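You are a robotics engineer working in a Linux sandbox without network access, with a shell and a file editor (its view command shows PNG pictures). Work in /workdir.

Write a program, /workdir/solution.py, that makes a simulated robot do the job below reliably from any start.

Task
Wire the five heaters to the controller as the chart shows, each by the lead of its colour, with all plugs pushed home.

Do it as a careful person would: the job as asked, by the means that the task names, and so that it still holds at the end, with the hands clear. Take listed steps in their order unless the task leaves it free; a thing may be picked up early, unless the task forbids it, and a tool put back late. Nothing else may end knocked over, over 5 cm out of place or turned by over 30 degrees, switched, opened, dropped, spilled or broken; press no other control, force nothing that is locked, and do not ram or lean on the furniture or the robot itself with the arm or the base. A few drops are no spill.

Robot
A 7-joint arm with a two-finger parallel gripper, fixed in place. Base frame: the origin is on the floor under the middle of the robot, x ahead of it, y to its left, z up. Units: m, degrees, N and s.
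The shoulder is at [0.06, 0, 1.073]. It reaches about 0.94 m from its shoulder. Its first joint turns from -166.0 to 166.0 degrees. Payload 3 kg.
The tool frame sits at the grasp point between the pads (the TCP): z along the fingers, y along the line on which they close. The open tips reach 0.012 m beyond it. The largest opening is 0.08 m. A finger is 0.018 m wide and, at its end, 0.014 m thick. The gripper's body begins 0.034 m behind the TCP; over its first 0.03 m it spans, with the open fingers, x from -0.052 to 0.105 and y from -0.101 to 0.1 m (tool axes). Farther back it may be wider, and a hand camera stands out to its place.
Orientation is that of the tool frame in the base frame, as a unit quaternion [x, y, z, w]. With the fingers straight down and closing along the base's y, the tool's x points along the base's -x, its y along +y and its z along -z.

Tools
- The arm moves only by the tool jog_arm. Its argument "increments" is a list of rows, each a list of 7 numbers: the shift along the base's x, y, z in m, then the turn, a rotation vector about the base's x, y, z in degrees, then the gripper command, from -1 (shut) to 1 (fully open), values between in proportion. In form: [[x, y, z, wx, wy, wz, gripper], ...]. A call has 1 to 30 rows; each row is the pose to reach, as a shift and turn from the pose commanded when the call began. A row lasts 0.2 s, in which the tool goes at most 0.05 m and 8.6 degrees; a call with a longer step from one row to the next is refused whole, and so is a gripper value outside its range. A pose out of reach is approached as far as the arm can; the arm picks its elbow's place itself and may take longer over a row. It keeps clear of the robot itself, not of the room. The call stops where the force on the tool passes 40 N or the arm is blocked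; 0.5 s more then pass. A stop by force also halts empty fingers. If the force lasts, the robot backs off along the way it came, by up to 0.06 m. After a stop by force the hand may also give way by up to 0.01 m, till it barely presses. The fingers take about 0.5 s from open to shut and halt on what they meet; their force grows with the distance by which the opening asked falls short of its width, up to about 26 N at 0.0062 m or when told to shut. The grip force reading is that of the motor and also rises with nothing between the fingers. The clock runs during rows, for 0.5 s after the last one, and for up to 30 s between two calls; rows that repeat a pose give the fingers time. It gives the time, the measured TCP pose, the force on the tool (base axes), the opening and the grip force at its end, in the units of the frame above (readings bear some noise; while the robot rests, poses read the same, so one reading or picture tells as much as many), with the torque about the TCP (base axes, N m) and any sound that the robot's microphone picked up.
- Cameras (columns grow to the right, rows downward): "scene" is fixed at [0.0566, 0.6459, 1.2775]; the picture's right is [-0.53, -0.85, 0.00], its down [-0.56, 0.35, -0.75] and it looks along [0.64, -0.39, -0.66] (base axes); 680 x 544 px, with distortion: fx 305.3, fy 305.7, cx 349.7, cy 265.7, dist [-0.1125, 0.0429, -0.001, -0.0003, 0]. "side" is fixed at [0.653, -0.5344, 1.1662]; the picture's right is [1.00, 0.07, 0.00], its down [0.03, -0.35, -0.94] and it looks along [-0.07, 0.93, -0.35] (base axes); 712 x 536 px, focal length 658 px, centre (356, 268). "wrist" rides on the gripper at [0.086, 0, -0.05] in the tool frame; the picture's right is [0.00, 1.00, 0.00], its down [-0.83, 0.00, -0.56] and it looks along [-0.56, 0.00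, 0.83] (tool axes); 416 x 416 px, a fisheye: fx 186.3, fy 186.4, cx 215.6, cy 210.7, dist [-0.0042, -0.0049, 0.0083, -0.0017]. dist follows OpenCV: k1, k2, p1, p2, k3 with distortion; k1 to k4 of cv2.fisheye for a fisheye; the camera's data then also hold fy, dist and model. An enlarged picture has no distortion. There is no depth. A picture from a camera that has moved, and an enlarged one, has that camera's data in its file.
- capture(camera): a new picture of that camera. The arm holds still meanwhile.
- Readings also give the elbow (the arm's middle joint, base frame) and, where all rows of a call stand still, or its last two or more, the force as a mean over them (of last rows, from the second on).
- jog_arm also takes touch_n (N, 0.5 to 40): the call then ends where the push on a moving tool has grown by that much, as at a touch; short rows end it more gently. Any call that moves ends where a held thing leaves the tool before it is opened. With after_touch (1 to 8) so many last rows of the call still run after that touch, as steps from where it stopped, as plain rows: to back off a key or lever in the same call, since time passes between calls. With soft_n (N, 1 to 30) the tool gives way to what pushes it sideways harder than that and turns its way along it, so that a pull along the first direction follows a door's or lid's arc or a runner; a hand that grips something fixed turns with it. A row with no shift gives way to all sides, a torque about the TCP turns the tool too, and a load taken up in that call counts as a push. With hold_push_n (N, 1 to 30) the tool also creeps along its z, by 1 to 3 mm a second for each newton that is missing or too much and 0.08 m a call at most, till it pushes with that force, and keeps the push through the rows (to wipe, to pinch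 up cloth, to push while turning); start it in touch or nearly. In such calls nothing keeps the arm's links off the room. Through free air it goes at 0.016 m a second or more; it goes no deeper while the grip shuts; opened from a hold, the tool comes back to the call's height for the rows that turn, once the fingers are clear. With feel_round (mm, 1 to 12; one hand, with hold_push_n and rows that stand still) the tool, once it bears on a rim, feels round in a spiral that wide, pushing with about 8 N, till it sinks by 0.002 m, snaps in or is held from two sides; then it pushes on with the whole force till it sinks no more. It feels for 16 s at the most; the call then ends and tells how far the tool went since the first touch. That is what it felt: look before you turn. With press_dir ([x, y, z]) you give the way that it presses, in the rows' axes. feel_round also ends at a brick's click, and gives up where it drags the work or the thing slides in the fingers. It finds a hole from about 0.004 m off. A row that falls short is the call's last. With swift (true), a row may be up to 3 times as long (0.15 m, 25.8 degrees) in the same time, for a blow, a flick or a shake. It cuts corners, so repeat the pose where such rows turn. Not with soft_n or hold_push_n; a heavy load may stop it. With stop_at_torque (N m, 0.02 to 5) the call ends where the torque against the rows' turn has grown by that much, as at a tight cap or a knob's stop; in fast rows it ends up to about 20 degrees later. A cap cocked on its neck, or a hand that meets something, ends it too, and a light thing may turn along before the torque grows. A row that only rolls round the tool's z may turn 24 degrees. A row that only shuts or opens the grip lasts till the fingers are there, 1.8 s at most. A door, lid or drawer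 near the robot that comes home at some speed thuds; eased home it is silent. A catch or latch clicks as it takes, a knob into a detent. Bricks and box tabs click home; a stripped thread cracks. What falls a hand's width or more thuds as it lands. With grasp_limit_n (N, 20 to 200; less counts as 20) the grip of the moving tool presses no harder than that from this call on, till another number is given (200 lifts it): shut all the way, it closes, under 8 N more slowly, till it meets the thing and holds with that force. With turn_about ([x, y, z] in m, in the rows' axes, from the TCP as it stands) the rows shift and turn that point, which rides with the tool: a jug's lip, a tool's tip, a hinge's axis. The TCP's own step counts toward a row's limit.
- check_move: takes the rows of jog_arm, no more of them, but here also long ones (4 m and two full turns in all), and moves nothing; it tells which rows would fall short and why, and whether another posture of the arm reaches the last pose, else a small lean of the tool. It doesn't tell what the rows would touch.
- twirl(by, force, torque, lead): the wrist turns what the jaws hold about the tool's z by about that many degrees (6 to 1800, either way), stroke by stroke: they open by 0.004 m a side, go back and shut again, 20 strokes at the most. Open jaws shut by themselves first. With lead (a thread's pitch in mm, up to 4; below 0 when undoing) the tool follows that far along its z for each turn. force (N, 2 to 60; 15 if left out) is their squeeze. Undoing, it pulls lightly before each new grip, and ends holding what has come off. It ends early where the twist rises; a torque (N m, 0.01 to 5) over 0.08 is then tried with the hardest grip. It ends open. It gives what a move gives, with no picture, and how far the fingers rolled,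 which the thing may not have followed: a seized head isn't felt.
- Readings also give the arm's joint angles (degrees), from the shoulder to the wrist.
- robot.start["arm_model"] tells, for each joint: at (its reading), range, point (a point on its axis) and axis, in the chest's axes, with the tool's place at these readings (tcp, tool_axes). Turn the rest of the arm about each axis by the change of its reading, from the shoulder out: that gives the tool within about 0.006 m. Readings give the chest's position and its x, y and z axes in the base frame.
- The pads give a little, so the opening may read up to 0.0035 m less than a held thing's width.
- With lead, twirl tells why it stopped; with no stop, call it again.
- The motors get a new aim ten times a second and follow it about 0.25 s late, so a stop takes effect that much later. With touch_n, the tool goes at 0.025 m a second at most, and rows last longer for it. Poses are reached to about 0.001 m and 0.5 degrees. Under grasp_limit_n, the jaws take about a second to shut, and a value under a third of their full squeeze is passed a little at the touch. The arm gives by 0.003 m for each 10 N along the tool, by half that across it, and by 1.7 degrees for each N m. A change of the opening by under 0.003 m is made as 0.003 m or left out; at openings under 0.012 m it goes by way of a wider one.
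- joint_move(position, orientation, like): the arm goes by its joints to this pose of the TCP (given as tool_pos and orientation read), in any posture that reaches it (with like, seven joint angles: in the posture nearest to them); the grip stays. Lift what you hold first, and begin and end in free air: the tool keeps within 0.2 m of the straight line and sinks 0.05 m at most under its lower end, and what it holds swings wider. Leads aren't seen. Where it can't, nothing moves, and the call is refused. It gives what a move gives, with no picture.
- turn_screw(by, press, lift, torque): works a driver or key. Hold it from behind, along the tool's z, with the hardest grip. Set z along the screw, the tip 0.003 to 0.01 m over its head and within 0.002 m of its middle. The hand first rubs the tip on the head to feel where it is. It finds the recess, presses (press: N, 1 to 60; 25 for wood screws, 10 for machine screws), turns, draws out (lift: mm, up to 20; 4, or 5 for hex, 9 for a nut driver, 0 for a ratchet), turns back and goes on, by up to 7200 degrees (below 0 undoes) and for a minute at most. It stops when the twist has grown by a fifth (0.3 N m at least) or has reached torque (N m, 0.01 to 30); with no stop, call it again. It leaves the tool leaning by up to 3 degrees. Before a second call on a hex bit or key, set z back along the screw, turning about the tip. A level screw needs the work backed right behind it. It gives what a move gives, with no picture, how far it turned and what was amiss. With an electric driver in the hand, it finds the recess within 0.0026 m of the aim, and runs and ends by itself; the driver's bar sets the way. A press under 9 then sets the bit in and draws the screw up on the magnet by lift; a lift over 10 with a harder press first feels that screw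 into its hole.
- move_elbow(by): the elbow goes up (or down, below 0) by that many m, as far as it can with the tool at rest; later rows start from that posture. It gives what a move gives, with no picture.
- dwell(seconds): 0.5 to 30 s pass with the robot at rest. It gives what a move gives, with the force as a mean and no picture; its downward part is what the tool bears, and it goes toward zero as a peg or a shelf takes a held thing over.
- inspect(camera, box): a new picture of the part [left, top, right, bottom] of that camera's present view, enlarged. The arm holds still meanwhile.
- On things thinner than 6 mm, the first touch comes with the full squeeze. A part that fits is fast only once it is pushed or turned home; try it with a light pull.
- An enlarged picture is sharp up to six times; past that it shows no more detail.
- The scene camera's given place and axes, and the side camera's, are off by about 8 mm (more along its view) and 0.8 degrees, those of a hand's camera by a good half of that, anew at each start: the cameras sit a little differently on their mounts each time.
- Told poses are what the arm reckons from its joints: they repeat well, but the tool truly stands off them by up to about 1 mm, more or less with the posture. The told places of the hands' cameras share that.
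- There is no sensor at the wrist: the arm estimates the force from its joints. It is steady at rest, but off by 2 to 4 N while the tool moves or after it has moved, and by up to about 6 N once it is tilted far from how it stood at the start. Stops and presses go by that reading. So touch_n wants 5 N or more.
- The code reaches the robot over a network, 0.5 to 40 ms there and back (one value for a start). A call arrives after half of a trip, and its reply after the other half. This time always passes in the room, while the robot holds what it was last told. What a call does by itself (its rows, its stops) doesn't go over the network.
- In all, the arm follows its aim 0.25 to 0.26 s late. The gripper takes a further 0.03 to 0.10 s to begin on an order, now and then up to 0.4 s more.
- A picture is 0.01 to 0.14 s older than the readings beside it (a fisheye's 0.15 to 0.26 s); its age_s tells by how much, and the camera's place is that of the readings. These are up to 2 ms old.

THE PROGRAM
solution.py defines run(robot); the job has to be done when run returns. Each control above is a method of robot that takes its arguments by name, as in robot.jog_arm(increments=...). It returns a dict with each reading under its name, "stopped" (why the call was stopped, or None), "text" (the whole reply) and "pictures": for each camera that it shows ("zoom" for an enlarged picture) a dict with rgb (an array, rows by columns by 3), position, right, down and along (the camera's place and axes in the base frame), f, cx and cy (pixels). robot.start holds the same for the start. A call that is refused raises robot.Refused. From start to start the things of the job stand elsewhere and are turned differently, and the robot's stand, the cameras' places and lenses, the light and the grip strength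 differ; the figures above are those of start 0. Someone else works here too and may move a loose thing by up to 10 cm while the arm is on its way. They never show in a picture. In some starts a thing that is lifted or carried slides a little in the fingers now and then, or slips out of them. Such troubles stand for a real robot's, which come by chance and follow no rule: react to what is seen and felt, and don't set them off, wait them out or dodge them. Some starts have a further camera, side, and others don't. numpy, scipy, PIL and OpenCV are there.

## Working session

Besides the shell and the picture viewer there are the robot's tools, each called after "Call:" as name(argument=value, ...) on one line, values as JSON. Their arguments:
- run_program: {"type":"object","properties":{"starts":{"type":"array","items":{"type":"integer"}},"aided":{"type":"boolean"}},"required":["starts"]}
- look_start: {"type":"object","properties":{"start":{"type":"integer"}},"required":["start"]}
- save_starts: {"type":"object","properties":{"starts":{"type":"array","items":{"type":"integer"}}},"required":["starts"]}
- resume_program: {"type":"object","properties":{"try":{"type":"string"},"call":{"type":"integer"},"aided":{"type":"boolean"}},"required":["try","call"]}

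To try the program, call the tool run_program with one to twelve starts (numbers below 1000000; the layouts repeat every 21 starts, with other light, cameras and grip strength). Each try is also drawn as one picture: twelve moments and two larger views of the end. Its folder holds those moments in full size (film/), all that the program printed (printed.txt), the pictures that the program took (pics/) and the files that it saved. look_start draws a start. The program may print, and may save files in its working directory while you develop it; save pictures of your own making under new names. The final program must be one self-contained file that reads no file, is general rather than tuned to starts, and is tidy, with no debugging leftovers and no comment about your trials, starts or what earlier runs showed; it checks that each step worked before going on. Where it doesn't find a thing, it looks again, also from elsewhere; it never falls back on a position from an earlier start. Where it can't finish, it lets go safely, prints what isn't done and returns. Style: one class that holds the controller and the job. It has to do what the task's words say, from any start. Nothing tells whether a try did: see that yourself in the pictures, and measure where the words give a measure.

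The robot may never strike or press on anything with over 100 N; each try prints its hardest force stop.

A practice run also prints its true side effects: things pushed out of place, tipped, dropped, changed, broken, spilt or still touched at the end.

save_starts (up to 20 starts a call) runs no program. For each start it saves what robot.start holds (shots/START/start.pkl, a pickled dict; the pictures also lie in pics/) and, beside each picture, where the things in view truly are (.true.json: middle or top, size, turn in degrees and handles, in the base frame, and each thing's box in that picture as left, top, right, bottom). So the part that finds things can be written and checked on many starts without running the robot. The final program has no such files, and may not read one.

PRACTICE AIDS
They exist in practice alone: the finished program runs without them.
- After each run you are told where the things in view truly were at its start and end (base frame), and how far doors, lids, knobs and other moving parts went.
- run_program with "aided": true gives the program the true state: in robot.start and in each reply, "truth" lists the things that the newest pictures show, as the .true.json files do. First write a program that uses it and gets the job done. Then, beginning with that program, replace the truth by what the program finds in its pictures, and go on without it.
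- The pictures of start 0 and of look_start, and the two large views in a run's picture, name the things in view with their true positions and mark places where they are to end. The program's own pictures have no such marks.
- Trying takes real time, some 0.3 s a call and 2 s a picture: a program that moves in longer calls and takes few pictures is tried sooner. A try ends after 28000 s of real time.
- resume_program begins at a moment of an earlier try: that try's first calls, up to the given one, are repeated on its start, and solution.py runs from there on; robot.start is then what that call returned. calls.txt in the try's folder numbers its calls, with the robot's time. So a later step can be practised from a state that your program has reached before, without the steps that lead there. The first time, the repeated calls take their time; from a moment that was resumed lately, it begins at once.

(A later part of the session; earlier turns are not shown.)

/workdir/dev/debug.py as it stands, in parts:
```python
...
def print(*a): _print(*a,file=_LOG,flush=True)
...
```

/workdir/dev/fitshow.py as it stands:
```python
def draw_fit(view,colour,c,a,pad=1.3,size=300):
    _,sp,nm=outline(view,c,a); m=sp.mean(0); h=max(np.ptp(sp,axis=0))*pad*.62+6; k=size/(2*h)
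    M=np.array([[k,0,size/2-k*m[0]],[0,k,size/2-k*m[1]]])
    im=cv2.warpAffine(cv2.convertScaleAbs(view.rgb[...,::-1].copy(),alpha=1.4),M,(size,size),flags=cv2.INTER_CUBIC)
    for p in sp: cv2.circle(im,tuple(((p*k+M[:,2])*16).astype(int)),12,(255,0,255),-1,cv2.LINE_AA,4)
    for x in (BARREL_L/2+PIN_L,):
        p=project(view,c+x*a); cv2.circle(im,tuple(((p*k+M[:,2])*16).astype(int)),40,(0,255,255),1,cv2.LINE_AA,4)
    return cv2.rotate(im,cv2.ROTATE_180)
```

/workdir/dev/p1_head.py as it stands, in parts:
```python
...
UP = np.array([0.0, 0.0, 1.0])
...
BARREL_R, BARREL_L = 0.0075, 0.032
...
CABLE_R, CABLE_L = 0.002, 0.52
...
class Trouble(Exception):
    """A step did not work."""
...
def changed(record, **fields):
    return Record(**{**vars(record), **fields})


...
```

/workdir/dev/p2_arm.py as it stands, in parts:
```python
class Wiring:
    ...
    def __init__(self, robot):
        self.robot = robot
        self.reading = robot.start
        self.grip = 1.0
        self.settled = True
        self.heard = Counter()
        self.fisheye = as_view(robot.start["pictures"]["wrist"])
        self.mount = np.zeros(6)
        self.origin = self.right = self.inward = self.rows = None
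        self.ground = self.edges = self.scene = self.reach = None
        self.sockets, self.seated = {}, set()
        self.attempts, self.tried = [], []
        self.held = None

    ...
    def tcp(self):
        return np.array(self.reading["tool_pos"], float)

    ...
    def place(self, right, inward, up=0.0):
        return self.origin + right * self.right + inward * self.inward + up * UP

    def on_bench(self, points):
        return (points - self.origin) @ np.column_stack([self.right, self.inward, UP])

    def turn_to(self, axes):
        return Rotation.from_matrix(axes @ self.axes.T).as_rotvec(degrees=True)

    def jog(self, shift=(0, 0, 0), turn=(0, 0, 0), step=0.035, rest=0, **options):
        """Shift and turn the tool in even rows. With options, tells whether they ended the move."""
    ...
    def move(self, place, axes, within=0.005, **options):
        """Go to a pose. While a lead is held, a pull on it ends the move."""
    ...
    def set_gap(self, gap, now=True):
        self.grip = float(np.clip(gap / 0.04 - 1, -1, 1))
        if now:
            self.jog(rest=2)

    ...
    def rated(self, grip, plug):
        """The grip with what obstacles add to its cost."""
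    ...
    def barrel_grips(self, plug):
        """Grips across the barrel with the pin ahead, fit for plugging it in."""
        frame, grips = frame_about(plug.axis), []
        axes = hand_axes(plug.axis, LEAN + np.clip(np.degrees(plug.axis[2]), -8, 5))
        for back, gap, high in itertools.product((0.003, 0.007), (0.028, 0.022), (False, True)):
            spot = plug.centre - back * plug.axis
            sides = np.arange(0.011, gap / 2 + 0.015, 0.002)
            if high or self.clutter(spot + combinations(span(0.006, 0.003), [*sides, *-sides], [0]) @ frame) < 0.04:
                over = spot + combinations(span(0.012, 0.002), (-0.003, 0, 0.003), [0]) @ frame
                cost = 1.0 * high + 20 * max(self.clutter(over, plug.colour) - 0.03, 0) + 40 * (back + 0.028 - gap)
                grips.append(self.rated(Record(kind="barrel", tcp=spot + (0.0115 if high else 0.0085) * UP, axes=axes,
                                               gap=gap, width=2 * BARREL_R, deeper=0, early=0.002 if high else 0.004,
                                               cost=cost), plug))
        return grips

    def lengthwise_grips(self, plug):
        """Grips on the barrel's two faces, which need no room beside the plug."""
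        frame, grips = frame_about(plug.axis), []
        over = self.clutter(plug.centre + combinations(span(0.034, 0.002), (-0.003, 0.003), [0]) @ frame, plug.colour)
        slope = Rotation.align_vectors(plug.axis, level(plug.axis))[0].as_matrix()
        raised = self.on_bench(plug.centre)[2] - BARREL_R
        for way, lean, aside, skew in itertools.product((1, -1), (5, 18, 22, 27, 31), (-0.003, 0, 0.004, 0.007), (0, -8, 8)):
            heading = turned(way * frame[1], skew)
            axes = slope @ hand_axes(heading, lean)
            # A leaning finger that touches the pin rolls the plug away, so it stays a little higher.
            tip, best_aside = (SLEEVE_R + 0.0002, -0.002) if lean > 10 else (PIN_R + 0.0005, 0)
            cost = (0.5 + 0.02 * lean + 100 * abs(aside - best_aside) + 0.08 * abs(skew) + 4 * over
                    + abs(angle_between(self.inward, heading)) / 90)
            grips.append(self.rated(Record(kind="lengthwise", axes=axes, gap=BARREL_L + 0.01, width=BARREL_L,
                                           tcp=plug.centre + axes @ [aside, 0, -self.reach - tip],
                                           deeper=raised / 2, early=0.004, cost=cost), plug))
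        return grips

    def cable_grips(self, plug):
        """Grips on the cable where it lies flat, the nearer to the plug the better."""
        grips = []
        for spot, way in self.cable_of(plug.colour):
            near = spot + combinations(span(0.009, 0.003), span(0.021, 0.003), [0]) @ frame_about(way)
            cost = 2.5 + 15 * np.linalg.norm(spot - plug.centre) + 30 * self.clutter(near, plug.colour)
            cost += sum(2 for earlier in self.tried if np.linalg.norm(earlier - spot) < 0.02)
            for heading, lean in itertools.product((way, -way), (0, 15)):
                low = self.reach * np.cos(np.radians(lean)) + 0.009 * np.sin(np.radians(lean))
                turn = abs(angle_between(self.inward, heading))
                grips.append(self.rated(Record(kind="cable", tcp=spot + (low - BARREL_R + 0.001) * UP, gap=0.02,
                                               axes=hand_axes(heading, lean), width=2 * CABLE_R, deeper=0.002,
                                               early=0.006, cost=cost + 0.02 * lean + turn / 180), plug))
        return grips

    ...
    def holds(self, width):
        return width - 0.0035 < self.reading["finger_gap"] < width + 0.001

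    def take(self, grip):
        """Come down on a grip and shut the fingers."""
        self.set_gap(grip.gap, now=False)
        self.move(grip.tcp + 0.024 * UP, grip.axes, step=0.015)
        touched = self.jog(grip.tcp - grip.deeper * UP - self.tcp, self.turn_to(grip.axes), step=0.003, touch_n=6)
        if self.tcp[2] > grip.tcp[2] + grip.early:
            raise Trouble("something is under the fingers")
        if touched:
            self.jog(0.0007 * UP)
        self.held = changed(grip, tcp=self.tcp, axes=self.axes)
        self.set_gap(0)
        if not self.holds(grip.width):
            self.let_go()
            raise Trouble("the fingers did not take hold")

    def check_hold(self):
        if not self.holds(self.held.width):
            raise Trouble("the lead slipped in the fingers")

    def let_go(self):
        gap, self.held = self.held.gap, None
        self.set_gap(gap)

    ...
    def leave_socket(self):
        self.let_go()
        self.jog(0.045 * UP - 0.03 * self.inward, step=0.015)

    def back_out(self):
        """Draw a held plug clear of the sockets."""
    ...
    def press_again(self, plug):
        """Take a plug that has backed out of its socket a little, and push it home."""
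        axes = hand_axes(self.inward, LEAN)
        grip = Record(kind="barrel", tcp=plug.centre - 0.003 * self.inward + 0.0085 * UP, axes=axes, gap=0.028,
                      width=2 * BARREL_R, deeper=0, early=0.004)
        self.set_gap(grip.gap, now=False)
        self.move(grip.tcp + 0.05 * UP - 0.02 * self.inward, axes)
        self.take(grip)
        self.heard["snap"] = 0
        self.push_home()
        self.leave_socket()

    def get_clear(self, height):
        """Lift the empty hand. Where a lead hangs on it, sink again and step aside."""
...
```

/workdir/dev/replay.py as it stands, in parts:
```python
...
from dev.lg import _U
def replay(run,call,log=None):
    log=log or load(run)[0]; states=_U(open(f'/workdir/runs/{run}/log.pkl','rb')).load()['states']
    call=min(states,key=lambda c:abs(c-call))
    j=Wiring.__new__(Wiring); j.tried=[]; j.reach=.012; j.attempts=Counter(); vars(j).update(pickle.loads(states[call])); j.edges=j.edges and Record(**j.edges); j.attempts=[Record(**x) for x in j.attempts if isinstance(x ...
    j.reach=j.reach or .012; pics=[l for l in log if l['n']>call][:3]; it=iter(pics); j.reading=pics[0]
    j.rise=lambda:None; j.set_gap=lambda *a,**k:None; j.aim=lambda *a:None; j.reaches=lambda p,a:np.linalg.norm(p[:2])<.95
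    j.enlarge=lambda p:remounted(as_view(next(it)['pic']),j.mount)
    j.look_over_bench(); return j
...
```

```bash
cd /workdir && grep -E '^plugs|===' runs/026_start40/log.txt | grep -oE 'call [0-9]+|black1 [^|]*|green1 [^|]*' | tr '\n' ' ' | sed 's/call/\n/g' | head -24; sed -n 255,272p dev/p2_arm.py; cat dev/cl.py
```

```text
 36 green1 [439, -9, 7] -80  black1 [528, -31, 7] -90  
 66 green1 [439, -10, 7] -80  black1 [527, -32, 7] -90  
 82 green1 [438, -10, 7] -80  black1 [526, -32, 7] -90  
 98 green1 [439, -10, 7] -80  black1 [529, -33, 7] -90  
 117 green1 [439, -10, 7] -80  black1 [530, -33, 7] -90  
 145 green1 [439, -10, 7] -75  black1 [530, -34, 7] -90  
 164 green1 [440, -10, 7] -75  black1 [529, -34, 7] -90  
 191 green1 [438, -12, 7] -80  black1 [529, -34, 7] -90  
 207 green1 [438, -16, 7] -80  black1 [522, -34, 7] -85  
 218 green1 [438, -11, 7] -80  black1 [522, -29, 7] -85  
 237 green1 [427, -14, 7] -65  black1 [500, -30, 7] -85 
 264 green1 [431, -12, 7] -65  black1 [501, -29, 7] -85 
 283 green1 [429, -13, 7] -65  black1 [501, -29, 7] -85 
 309 green1 [448, -12, 7] -70  black1 [503, -29, 7] -90 
 336 green1 [446, -11, 7] -70  black1 [502, -29, 7] -85 
 363 green1 [447, -11, 7] -70  black1 [505, -29, 7] -90 
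 390 green1 [447, -11, 7] -70  black1 [504, -28, 7] -90 
 406 green1 [446, -12, 7] -70  black1 [504, -29, 7] -90 
 417 green1 [446, -10, 7] -70  black1 [505, -29, 7] -90 
 428 green1 [447, -12, 7] -70  black1 [505, -30, 7] -90 
 444 green1 [451, -10, 7] -65  black1 [512, -26, 7] -90 
 455 green1 [450, -11, 7] -65  black1 [510, -25, 7] -85 
 473 green1 [451, -12, 7] -70  black1 [508, -18, 7] -85 
        cost = np.array([[np.sum((p.centre - self.sockets[end]) ** 2) for end in open_ends] for p in plugs])
        if not plugs:
            return []
        return [changed(plugs[i], end=open_ends[k], measured=False) for i, k in zip(*linear_sum_assignment(cost))]

    def feel_bench(self):
        """Touch a bare spot of the bench: how far the finger tips reach, by the camera's heights."""
        patch = combinations(span(0.021, 0.003), span(0.021, 0.003), [0])
        spots = [self.place(right, inward) for right, inward in combinations(np.arange(0.1, 0.4, 0.02), np.arange(-0.2, -0.1, 0.01))]
        spot = min(spots, key=lambda spot: self.clutter(spot + patch) + (self.plug_overlap(spot + patch) > 0))
        self.reach = FINGER_REACH
        self.set_gap(0, now=False)
        self.move(spot + 0.04 * UP, hand_axes(self.inward, 0))
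        self.move(spot + 0.02 * UP, self.axes, step=0.01)
        if self.jog(-0.016 * UP, step=0.002, touch_n=5) and abs(self.on_bench(self.tcp)[2] - FINGER_REACH) < 0.004:
            self.reach = self.on_bench(self.tcp)[2]
        self.note("reach", round(self.reach, 4), self.clutter(spot + patch))
        self.rise()
"""cl.py RUN:CALL ...: redo close looks"""
import sys,time,pickle; sys.path.insert(0,'/workdir')
a=sys.argv; sys.argv=a[:1]; __n=__name__; __name__='x'
exec(open('/workdir/dev/replay.py').read()); exec(open('/workdir/dev/fitshow.py').read())
import re
logs={}
def redo(run,n):
    if run not in logs: logs[run]=(load(run)[0],_U(open(f'/workdir/runs/{run}/log.pkl','rb')).load())
    log,D=logs[run]; call=max(c for c in D['states'] if c<n)
    j=replay(run,call,log); old=[x for x in D['notes'] if x[1]==n and x[0]=='close'][0]
    plug=min((p for p in j.scene.plugs if p.colour==old[2]),key=lambda p:np.linalg.norm(p.centre-old[3]))
    pic=[l for l in log if l['n']==n][0]; j.enlarge=lambda p:remounted(as_view(pic['pic']),j.mount); j.move=lambda *a,**k:None
    out={}; j.note=lambda k,*a:out.update(r=a)
    try: j.look_closely(plug,Record(gap=0,tcp=np.zeros(3),axes=None)); ok=True
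    except Trouble: ok=False
    return j,old,out['r'],ok
if __n=='__main__':
    ims=[]
    for x in a[1:]:
        run,n=x.split(':'); j,old,(col,views,c,ax,sup),ok=redo(run,int(n))
        print(x,col,(j.on_bench(c)*1000).round(1),np.round(sup,2),ok,'old',(j.on_bench(old[3])*1000).round(1))
        sh=changed(views[0],rgb=np.repeat(views[0].shares[col][...,None]*180,3,2).astype(np.uint8))
        ims+=[draw_fit(views[0],col,c,ax,2.4,260),draw_fit(sh,col,c,ax,2.4,260),draw_fit(views[1],col,c,ax,2.4,260)]
    mont(ims,6,None,'/workdir/m.jpg')
```

```bash
cd /workdir && grep -n -A14 'def look_closely' dev/p2_arm.py | tail -6; grep -A5 'self.note("close"' dev/p2_arm.py; python dev/cl.py 026_start40:201 026_start40:217 026_start40:400 026_start40:76 026_start40:416 026_start40:498 026_start29:511 026_start40:346
```

```text
283-                for up in (0, 0.002, 0.004, 0.007, 0.012)]
284-        centre, axis, support = max(fits, key=lambda fit: fit[2][0] + 0.5 * fit[2][1] - 25 * fit[0][2])
285-        self.note("close", plug.colour, views, centre, axis, support)
286-        if support[0] < 0.4 or support[1] < 0.2 or not sleeve_shows(views[0], centre, axis):
287-            raise Trouble(f"the {plug.colour} plug is not where it was seen")
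288-        plug.centre, plug.axis, plug.measured = centre, axis, True
        self.note("close", plug.colour, views, centre, axis, support)
        if support[0] < 0.4 or support[1] < 0.2 or not sleeve_shows(views[0], centre, axis):
            raise Trouble(f"the {plug.colour} plug is not where it was seen")
        plug.centre, plug.axis, plug.measured = centre, axis, True

    def note(self, *what):Traceback (most recent call last):
  File "/workdir/dev/cl.py", line 20, in <module>
    run,n=x.split(':'); j,old,(col,views,c,ax,sup),ok=redo(run,int(n))
                                                      ~~~~^^^^^^^^^^^^
  File "/workdir/dev/cl.py", line 10, in redo
    j=replay(run,call,log); old=[x for x in D['notes'] if x[1]==n and x[0]=='close'][0]
  File "<string>", line 13, in replay
  File "<string>", line 227, in look_over_bench
  File "<string>", line 122, in unwind
AttributeError: 'Wiring' object has no attribute 'robot'
```

```bash
cd /workdir && sed -n 1,25p dev/replay.py | cut -c1-260; sed -i "s/^def replay(/Wiring.unwind=lambda s:None\ndef replay(/" dev/replay.py; sed -i 's/ -e .s\/\\\.\[0-9\]( |\\\])\/\\1\/g.//' dev/brief.sh; cat dev/brief.sh | cut -c1-400;  python dev/cl.py 026_start40:201 026_start40:217 026_start40:400 026_start40:76 026_start40:416 026_start40:498 026_start29:511 026_start40:438
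```

```text
"""replay.py RUN CALL...: plan from the pictures of a logged look."""
import sys,time,pickle; sys.path.insert(0,'/workdir')
for f in ('p1_head','p1b_chart','p1c_plugs','p2_arm'): exec(open(f'/workdir/dev/{f}.py').read())
from dev.lg import *
from dev.lg import _U
def replay(run,call,log=None):
    log=log or load(run)[0]; states=_U(open(f'/workdir/runs/{run}/log.pkl','rb')).load()['states']
    call=min(states,key=lambda c:abs(c-call))
    j=Wiring.__new__(Wiring); j.tried=[]; j.reach=.012; j.attempts=Counter(); vars(j).update(pickle.loads(states[call])); j.edges=j.edges and Record(**j.edges); j.attempts=[Record(**x) for x in j.attempts if isinstance(x,dict)]
    j.reach=j.reach or .012; pics=[l for l in log if l['n']>call][:3]; it=iter(pics); j.reading=pics[0]
    j.rise=lambda:None; j.set_gap=lambda *a,**k:None; j.aim=lambda *a:None; j.reaches=lambda p,a:np.linalg.norm(p[:2])<.95
    j.enlarge=lambda p:remounted(as_view(next(it)['pic']),j.mount)
    j.look_over_bench(); return j
pl=lambda j,p:f"{p.colour}{p.end[1]} {(j.on_bench(p.centre)*1000).round().astype(int).tolist()} {angle_between(j.inward,p.axis):.0f}"
if __name__=='__main__':
    log=load(sys.argv[1])[0]
    for c in sys.argv[2:]:
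        j=replay(sys.argv[1],int(c),log); t=time.time()
        print(c,' | '.join(pl(j,p) for p in j.scene.plugs))
        for e in j.next_ends():
            for cost,act,p,kinds in j.options(e): print('   ',e,cost,act.__name__,p.end,[round(min([g.cost for g in k(p)],default=99),2) for k in kinds])
        k,a=j.choose(); d=np.linalg.norm(a.args[1].tcp-a.args[0].centre); print('  ->',k.action,k.end,k.kind,(j.on_bench(a.args[1].tcp)*1000).round(),round(a.args[1].cost,2),pl(j,j.resting_place(a.args[0],d*(d>.08))) if k.action=='shift_plug' else '',round(tim
#!/bin/bash
grep -v '^   #' /workdir/runs/$1/log.txt | grep -E '===|choose|Trying|shift|close' | sed -E -e 's/ next .*//' -e "s/[(),']//g" -e 's/choose |shift_plug |cost | sleeve True|Trying again: |the //g' -e 's/close [0-9]+ [a-z]+ at//' -e 's/shift [0-9]+ [a-z]+[01] .* -> [a-z]+[01]/->/' -e 's/ +/ /g' | cut -c1-90 | awk '/===/{printf "\n%s ", $5; next}{printf "| %s ", $0}' | grep -vE "${2:-^$}" | cut -c1-2
026_start40:201 black [530.3 -35.9   7.5] [0.77 0.79] True old [530.3 -35.9   7.5]
026_start40:217 black [522.3 -27.8   9.5] [0.77 0.13] False old [522.3 -27.8   9.5]
026_start40:400 black [503.3 -30.4  11.5] [0.77 0.89] True old [503.3 -30.4  11.5]
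026_start40:76 black [-39.5 -11.4   9.5] [0.52 0.41] True old [-39.5 -11.4   9.5]
026_start40:416 green [445.6 -10.4   7.5] [0.95 0.87] True old [445.7 -10.4   7.5]
026_start40:498 black [508.7 -16.8  11.5] [0.77 0.84] True old [508.7 -16.8  11.5]
026_start29:511 red [-33.4 -20.    9.5] [0.96 0.86] True old [-33.4 -20.    9.5]
026_start40:438 black [502.5 -33.3  14.5] [0.75 0.86] True old [503.4 -30.6  11.5]
```

View /workdir/m.jpg

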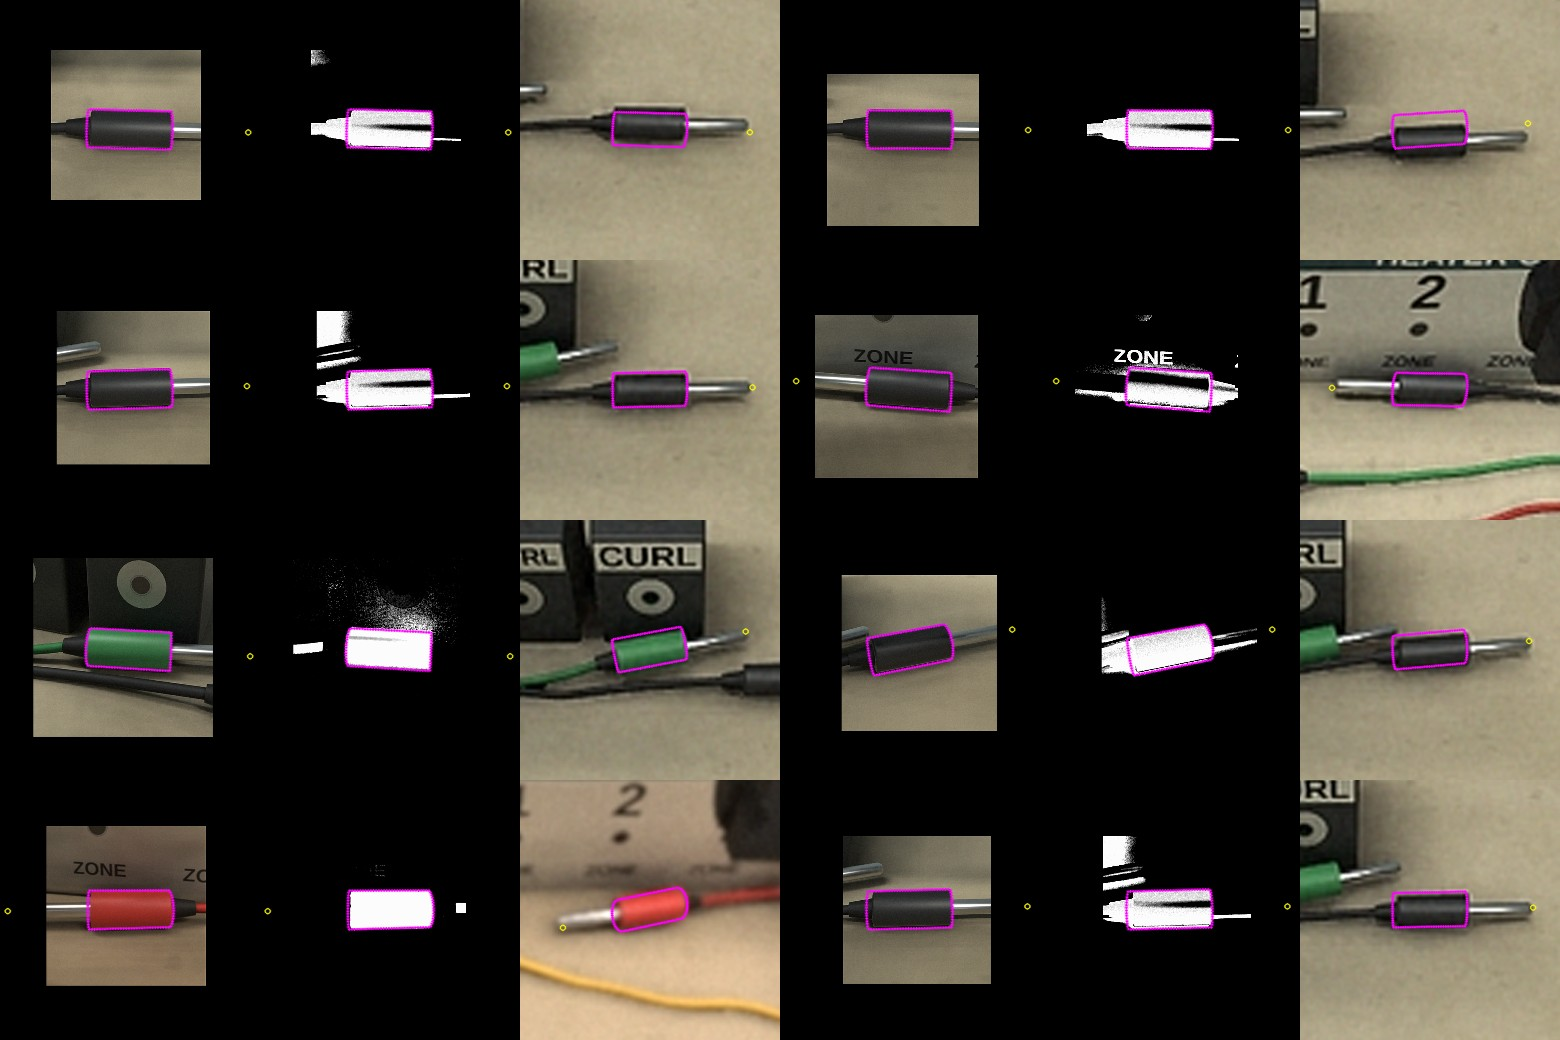

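```bash
cd /workdir && grep -E -A0 '#(65[0-6]|7[1-4][0-9]) |^(touch|felt|push|held|Try).*' runs/026_start40/log.txt | awk '/#650 /{f=1} f' | sed -E 's/ q\[[^]]*\]//' | cut -c1-165 | grep -v '^--' | head -70; grep -B6 -A2 'force on the tool passed' runs/026_start29/log.txt | sed -E 's/ q\[[^]]*\]//' | cut -c1-165
```

```text
plugs red0 [-32, -18, 7] 105 | yellow0 [-156, -36, 7] 75 | green0 [-69, -90, 7] 90 | blue0 [-208, -171, 7] 75 | black0 [-80, -146, 7] 90
choose plug_in black 0 barrel cost 0.12 next [('black', 0)]
   #436 t953.2 d[63.3, 46.6, -153.5] w[34, 0, 88]  p[-76.7, -146.1, 81.0] F[-1, 2, 0] g0.0285 
close 437 black at [ -81.3 -145.2    7.5] yaw 88.0 pitch -0.0 sup [0.76 0.81] sleeve True
grip 438 black0 [-81, -145, 7] 88 gap 0.028 cost 0.12 up 8.5
   #439 t955.0 d[-1.6, 0.8, -41.0] w[0, 0, -2]  p[-77.6, -145.3, 39.8] F[-1, 1, 1] g0.0285 
   #440 t957.3 d[-0.7, 0.0, -23.8] w[0, 0, 0] {'touch_n': 6} p[-78.4, -145.0, 16.8] F[0, 2, -1] g0.0285 ['stops so far: 1, the hardest at 40 N', 'stopped in row 8: t
   #441 t958.0 d[0.0, 0.0, 0.7] w[0, 0, 0]  p[-78.4, -145.0, 16.8] F[0, 1, -2] g0.0285 ['stops so far: 1, the hardest at 40 N']
   #442 t959.4 d[0.0, 0.0, 0.0] w[0, 0, 0]  p[-78.5, -145.1, 17.7] F[-1, 1, -1] g0.0138 ['stops so far: 1, the hardest at 40 N']
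```

View /workdir/runs/026_start40/film.png

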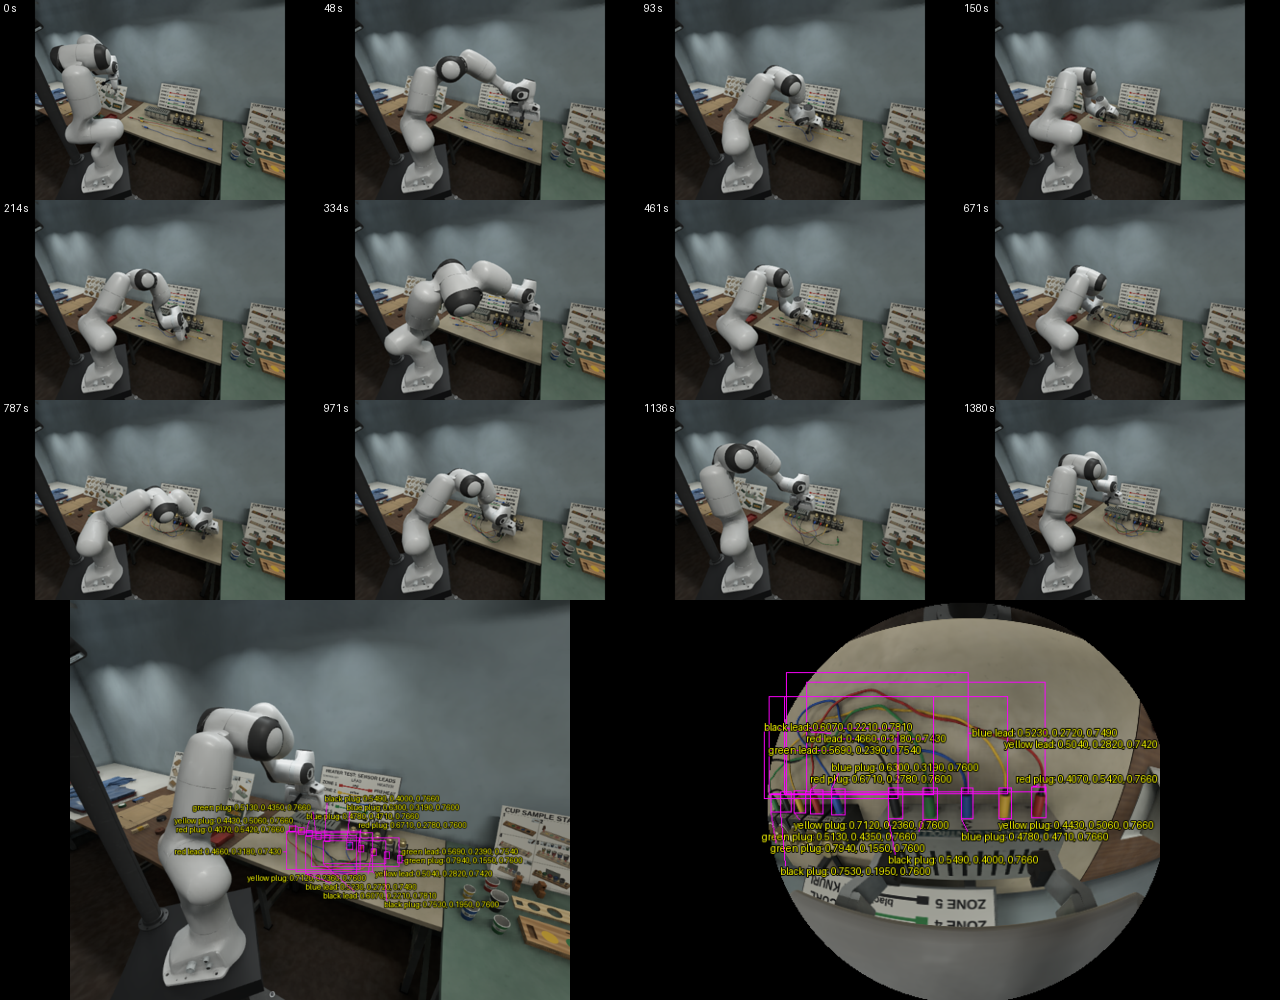

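```bash
cd /workdir && python - <<'E'
import re
def show(run,a,b):
    on=False
    for l in open(f'/workdir/runs/{run}/log.txt'):
        m=re.match(r'\s+#(\d+) ',l)
        if m: on=a<=int(m.group(1))<=b
        if on: print(re.sub(r" q\[[^]]*\]|'stops so far[^']*',? ?",'',l.rstrip())[:175])
show('026_start40',649,657); show('026_start40',722,748)
for l in open('/workdir/runs/026_start29/log.txt'):
    if 'stops so far' in l: n=int(re.search(r'#(\d+)',l).group(1)); break
show('026_start29',n-4,n+1)
E
```

```text
   #649 t1181.5 d[-238.8, -34.4, -154.0] w[18, -25, -19]  p[228.9, -227.0, 80.7] F[-1, 0, 2] g0.0277
close 650 black at [ 230.7 -224.7    7.5] yaw -18.9 pitch 0.0 sup [0.69 0.58] sleeve True
grip 651 black1 [231, -225, 8] -19 gap 0.028 cost 0.12 up 8.5
   #652 t1183.1 d[0.8, -0.6, -40.7] w[0, 0, 1]  p[229.3, -227.2, 40.2] F[-1, 0, 1] g0.0277
   #653 t1185.4 d[0.4, -0.3, -24.2] w[0, 0, 0] {'touch_n': 6} p[229.6, -227.5, 16.3] F[-2, -2, 3] g0.0277
   #654 t1186.2 d[0.0, 0.0, 0.0] w[0, 0, 0]  p[229.7, -228.2, 16.4] F[-1, -2, 3] g0.022 ['stopped in row 1: the force on the tool passed its limit at 40 N (the readings are fr
Trying again: the arm was stopped in row 1: the force on the tool passed its limit at 40 N (the readings are from after the stop); the commanded pose is now the measured one.
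   #655 t1189.2 d[0.0, 0.0, 61.6] w[0, 0, 0] {'touch_n': 14} p[230.5, -227.7, 77.5] F[0, -3, -1] g0.0139 []
   #656 t1189.9 d[-0.8, 0.3, 0.0] w[0, 0, 0] {'touch_n': 14} p[229.4, -227.1, 77.4] F[-1, -3, -2] g0.0139 []
   #657 t1193.6 d[0.0, 0.0, -61.1] w[0, 0, 0] {'touch_n': 6} p[229.3, -227.7, 24.0] F[0, 0, 1] g0.0139 ["stopped in row 16: the force on the tool changed by as much as was ask
   #722 t1324.3 d[27.9, 61.2, -43.5] w[24, -23, 4] {'touch_n': 14} p[447.0, -84.6, 34.4] F[-1, 0, -1] g0.0139 []
socket 723 None lean 28.3
   #724 t1326.0 d[-0.0, 23.6, 6.9] w[0, 0, 0] {'touch_n': 14} p[446.5, -61.3, 41.6] F[-2, -2, 0] g0.0139 []
   #725 t1326.9 d[0.5, 6.3, -0.3] w[0, 0, 0] {'touch_n': 14} p[447.3, -54.3, 40.9] F[-2, -1, 0] g0.0139 []
   #726 t1328.6 d[-0.3, 15.3, 0.4] w[0, 0, 0] {'touch_n': 6} p[446.7, -47.3, 41.0] F[1, 0, 0] g0.0139 ["stopped in row 6: the force on the tool changed by as much as was asked
touch 726 2.4 [446.7 -47.3  41. ]
   #727 t1335.7 d[0.0, 0.0, 0.0] w[0, 0, 0] {'hold_push_n': 8, 'feel_round': 4} p[448.5, -39.2, 36.2] F[1, -4, 1] g0.0139 ['stopped in row 3: it sank and bears again, or is he
felt 727 10.2 [448.5 -39.2  36.2]
   #728 t1338.1 d[0.0, -45.8, 0.0] w[0, 0, 0] {'touch_n': 38} p[448.2, -84.7, 36.4] F[1, 1, -1] g0.0139 []
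   #729 t1340.3 d[0.0, 0.0, 41.6] w[0, 0, 0] {'touch_n': 14} p[448.2, -85.0, 77.7] F[-2, -3, -1] g0.0139 []
   #730 t1343.5 d[-29.1, -60.0, 0.3] w[-23, 22, -3] {'touch_n': 14} p[419.5, -144.0, 78.3] F[-1, 3, -1] g0.0136 []
held 732 green tool [ 2.1  0.7 11.3] pitch 70.2 yaw -0.8 sup [0.64] sleeve True
   #733 t1349.6 d[28.5, 61.9, -44.2] w[17, -17, 1] {'touch_n': 14} p[448.1, -83.0, 34.1] F[-2, -1, 0] g0.0136 []
socket 734 None lean 19.8
   #735 t1351.2 d[-0.1, 23.9, 6.9] w[0, 0, 0] {'touch_n': 14} p[447.8, -59.4, 40.8] F[-1, -1, 1] g0.0136 []
   #736 t1352.2 d[0.2, 6.3, 0.2] w[0, 0, 0] {'touch_n': 14} p[447.8, -53.1, 40.8] F[-2, -1, 0] g0.0136 []
   #737 t1354.5 d[0.2, 16.0, 0.2] w[0, 0, 0] {'touch_n': 6} p[447.5, -38.3, 40.9] F[-3, -1, 1] g0.0136 ["stopped in row 8: the force on the tool changed by as much as was aske
touch 737 9.5 [447.5 -38.3  40.9]
   #738 t1357.9 d[0.0, 0.0, 0.0] w[0, 0, 0] {'hold_push_n': 8, 'feel_round': 4} p[446.9, -27.7, 40.9] F[-1, -3, 0] g0.0136 ['stopped in row 3: it sank and bears again, or is h
felt 738 20.0 [446.9 -27.7  40.9]
   #739 t1361.5 d[0.0, 22.7, 0.0] w[0, 0, 0] {'touch_n': 26, 'soft_n': 3} p[447.1, -15.7, 41.8] F[-2, -3, 3] g0.0136 ['heard: snap', "stopped in row 16: the force on the tool 
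push 739 -15.7 1
   #740 t1362.8 d[0.0, 0.0, 0.0] w[0, 0, 0]  p[446.9, -15.8, 40.7] F[-1, 0, 1] g0.0277 []
   #741 t1364.2 d[0.0, -30.0, 45.0] w[0, 0, 0]  p[447.2, -45.2, 85.5] F[-2, 0, -2] g0.0277 []
   #742 t1365.6 d[-116.3, -5.3, 87.9] w[-16, 15, 0]  p[379.7, -54.7, 131.9] F[-2, 1, 0] g0.0763 ['stopped in row 5: the force on the tool passed its limit at 43 N (the reading
Trying again: the arm was stopped in row 5: the force on the tool passed its limit at 43 N (the readings are from after the stop); the commanded pose is now the measured one.
   #743 t1367.2 d[0.0, 0.0, 28.1] w[0, 0, 0] {'touch_n': 9} p[381.4, -56.3, 155.0] F[1, -2, -8] g0.0796 []
   #744 t1369.4 d[-50.5, 5.8, 18.4] w[-3, 6, 1]  p[346.6, -54.7, 149.7] F[5, 0, -9] g0.0792 ['stopped in row 4: the force on the tool passed its limit at 45 N (the readings ar
Trying again: the arm was stopped in row 4: the force on the tool passed its limit at 45 N (the readings are from after the stop); the commanded pose is now the measured one.
   #745 t1370.6 d[0.0, 0.0, 10.3] w[0, 0, 0] {'touch_n': 9} p[350.5, -56.4, 151.9] F[4, -1, -8] g0.0792 ["stopped in row 2: the force on the tool changed by as much as was ask
   #746 t1371.4 d[-3.8, 1.7, -2.2] w[0, 0, 0] {'touch_n': 6} p[347.0, -54.5, 150.3] F[4, -1, -8] g0.0792 []
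   #747 t1372.5 d[-20.0, 0.2, 8.0] w[0, 0, 0] {'touch_n': 6} p[344.2, -55.6, 148.3] F[3, 0, -6] g0.0794 ["stopped in row 2: the force on the tool changed by as much as was ask
   #748 t1373.5 d[0.0, 0.0, 11.7] w[0, 0, 0] {'touch_n': 9} p[345.0, -56.7, 156.7] F[5, 2, -12] g0.079 []
   #436 t953.2 d[63.3, 46.6, -153.5] w[34, 0, 88]  p[-76.7, -146.1, 81.0] F[-1, 2, 0] g0.0285
close 437 black at [ -81.3 -145.2    7.5] yaw 88.0 pitch -0.0 sup [0.76 0.81] sleeve True
grip 438 black0 [-81, -145, 7] 88 gap 0.028 cost 0.12 up 8.5
   #439 t955.0 d[-1.6, 0.8, -41.0] w[0, 0, -2]  p[-77.6, -145.3, 39.8] F[-1, 1, 1] g0.0285
   #440 t957.3 d[-0.7, 0.0, -23.8] w[0, 0, 0] {'touch_n': 6} p[-78.4, -145.0, 16.8] F[0, 2, -1] g0.0285 ['stopped in row 8: the force on the tool passed its limit at 40 N (the
   #441 t958.0 d[0.0, 0.0, 0.7] w[0, 0, 0]  p[-78.4, -145.0, 16.8] F[0, 1, -2] g0.0285 []
```

```bash
cd /workdir && cp dev/p2_arm.py dev/p2_arm_v3.py && python - <<'E'
p='dev/p2_arm.py'; s=open(p).read()
def rep(a,b):
    global s
    assert s.count(a)==1,a
    s=s.replace(a,b)
a=s.index('    def take(self, grip):'); b=s.index('    def check_hold(')
s=s[:a]+'''    def sink_to(self, place, axes):
        """Come down on a pose, the last of the way slowly; tells whether a touch ended it sooner."""
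        return any(self.jog(place + above * UP - self.tcp, self.turn_to(axes), step=step, touch_n=6)
                   for above, step in ((0.004, 0.004), (0, 0.001)) if self.tcp[2] > place[2] + above)

    def take(self, grip):
        """Come down on a grip and shut the fingers; where they pass over the thing, once more a little lower."""
        self.set_gap(grip.gap, now=False)
        self.move(grip.tcp + 0.024 * UP, grip.axes, step=0.015, rest=1)
        for depth in grip.depths:
            touched = self.sink_to(grip.tcp - depth * UP, grip.axes)
            if self.tcp[2] > grip.tcp[2] + grip.early:
                raise Trouble("something is under the fingers")
            if touched:
                self.jog(0.0007 * UP)
            self.held = changed(grip, tcp=self.tcp, axes=self.axes)
            self.set_gap(0)
            if self.holds(grip.width):
                return
            self.let_go()
            if touched:
                break
        raise Trouble("the fingers did not take hold")

'''+s[b:]
rep('''                grips.append(self.rated(Record(kind="barrel", tcp=spot + (0.0115 if high else 0.0085) * UP, axes=axes,
                                               gap=gap, width=2 * BARREL_R, deeper=0, early=0.002 if high else 0.004,
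                                               cost=cost), plug))''','''                grips.append(self.rated(Record(kind="barrel", tcp=spot + (self.reach - (0.001 if high else 0.004)) * UP,
                                               axes=axes, gap=gap, width=2 * BARREL_R, depths=[0],
                                               early=0.002 if high else 0.004, cost=cost), plug))''')
rep("deeper=raised / 2, early=0.004, cost=cost), plug))","depths=[doubt, doubt + 0.002], early=0.004, cost=cost), plug))")
rep("        raised = self.on_bench(plug.centre)[2] - BARREL_R\n","        doubt = min(self.on_bench(plug.centre)[2] - BARREL_R, 0.004)    # a plug that seems raised may lie flat\n")
rep("width=2 * CABLE_R, deeper=0.002,","width=2 * CABLE_R, depths=[0.002],")
rep("width=2 * BARREL_R, deeper=0, early=0.004)","width=2 * BARREL_R, depths=[0], early=0.004)")
rep('''        self.jog(0.045 * UP - 0.03 * self.inward, step=0.015)
''','''        self.jog(0.045 * UP - 0.03 * self.inward, step=0.015)
        self.get_clear(0.15)
''')
rep("- 25 * fit[0][2])","- 40 * fit[0][2])")
rep('''        self.heard = Counter()
''','''        self.heard = Counter()
''')
open(p,'w').write(s)
E
grep -n "deeper" dev/p2_arm.py; python dev/ev.py | head -14
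python - <<'E'
import re,glob,numpy as np
for f in sorted(glob.glob('/workdir/runs/0[12][3-9]_*/log.txt')):
    prev=None; touched=None
    for l in open(f):
        if l.startswith('==='): call=l.split()[4]
        if l.startswith('choose'): touched=l.split()[2].strip("(',")
        if l.startswith('plugs'):
            cur={m[0]+m[1]:np.array([int(m[2]),int(m[3])]) for m in re.findall(r'([a-z]+)([01]) \[(-?\d+), (-?\d+)',l)}
            if prev:
                for c in ('red','yellow','green','blue','black'):
                    if c!=touched and all(c+k in d for k in '01' for d in (cur,prev)):
                        a,b=[cur[c+k]-prev[c+k] for k in '01']
                        if min(np.linalg.norm(a),np.linalg.norm(b))>18: print(f.split('/')[-2],call,c,a,b,'handled',touched)
            prev=cur
E
```

```text
red 18 sup [0.77 0.81 0.87] old [0.78 0.81 0.86] h [7.5 7.5 7.5 7.5 7.5]
yellow 34 sup [0.65 0.68 0.76] old [0.44 0.57 0.72] h [ 7.5  7.5  7.5  7.5 11.5]
green 41 sup [0.49 0.63 0.8 ] old [0.51 0.54 0.79] h [7.5 7.5 7.5 7.5 9.5]
blue 17 sup [0.76 0.81 0.87] old [0.82 0.82 0.86] h [7.5 7.5 7.5 8.3 9.5]
black 45 sup [0.13 0.48 0.74] old [0.21 0.38 0.64] h [ 7.5  7.5  7.5  9.5 11.5]
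014_start15 61 black [-34.3 -46.8   9.5] 3 [0.51 0.48] True old [-36.7 -54.2  15.5] [0.41 0.6 ]
014_start15 237 black [-15.9 -66.5   7.5] 0 [0.13 0.41] False old [-15.4 -70.2  12.6] [0.22 0.48]
014_start15 280 black [ 518.3 -114.1    7.5] 0 [0.79 0.87] True old [ 520.6 -114.     5.8] [0.82 0.7 ]
014_start15 360 green [ 502.4 -190.9    7.5] 0 [0.73 0.79] True old [ 504.5 -191.3    5.9] [0.72 0.58]
014_start15 421 black [-34.7 -67.1   7.5] 0 [0.22 0.39] False old [-36.  -82.7  28.7] [0.21 0.7 ]
014_start15 465 black [ -15.7 -139.3   11.5] 10 [0.72 0.66] True old [ -15.6 -139.5   11.3] [0.66 0.64]
014_start5 403 green [ -53.2 -140.9    7.5] 0 [0.58 0.54] True old [ -55.5 -140.7    5.3] [0.54 0.51]
014_start5 512 green [ -35.1 -131.9    7.5] 0 [0.56 0.13] False old [ -40.6 -128.2    1.6] [0.54 0.32]
015_start14 123 green [-39.4 -44.9   9.5] 0 [0.84 0.89] True old [-40.7 -47.5  12. ] [0.9  0.86]
013_start0 117 yellow [-66 -16] [-98 -18] handled None
013_start0 145 green [-24  -4] [-75 -41] handled None
014_start14 61 yellow [18  3] [  -2 -132] handled None
014_start15 116 yellow [ -24 -101] [-25   4] handled None
014_start15 296 green [-14 -13] [ -3 -25] handled None
```

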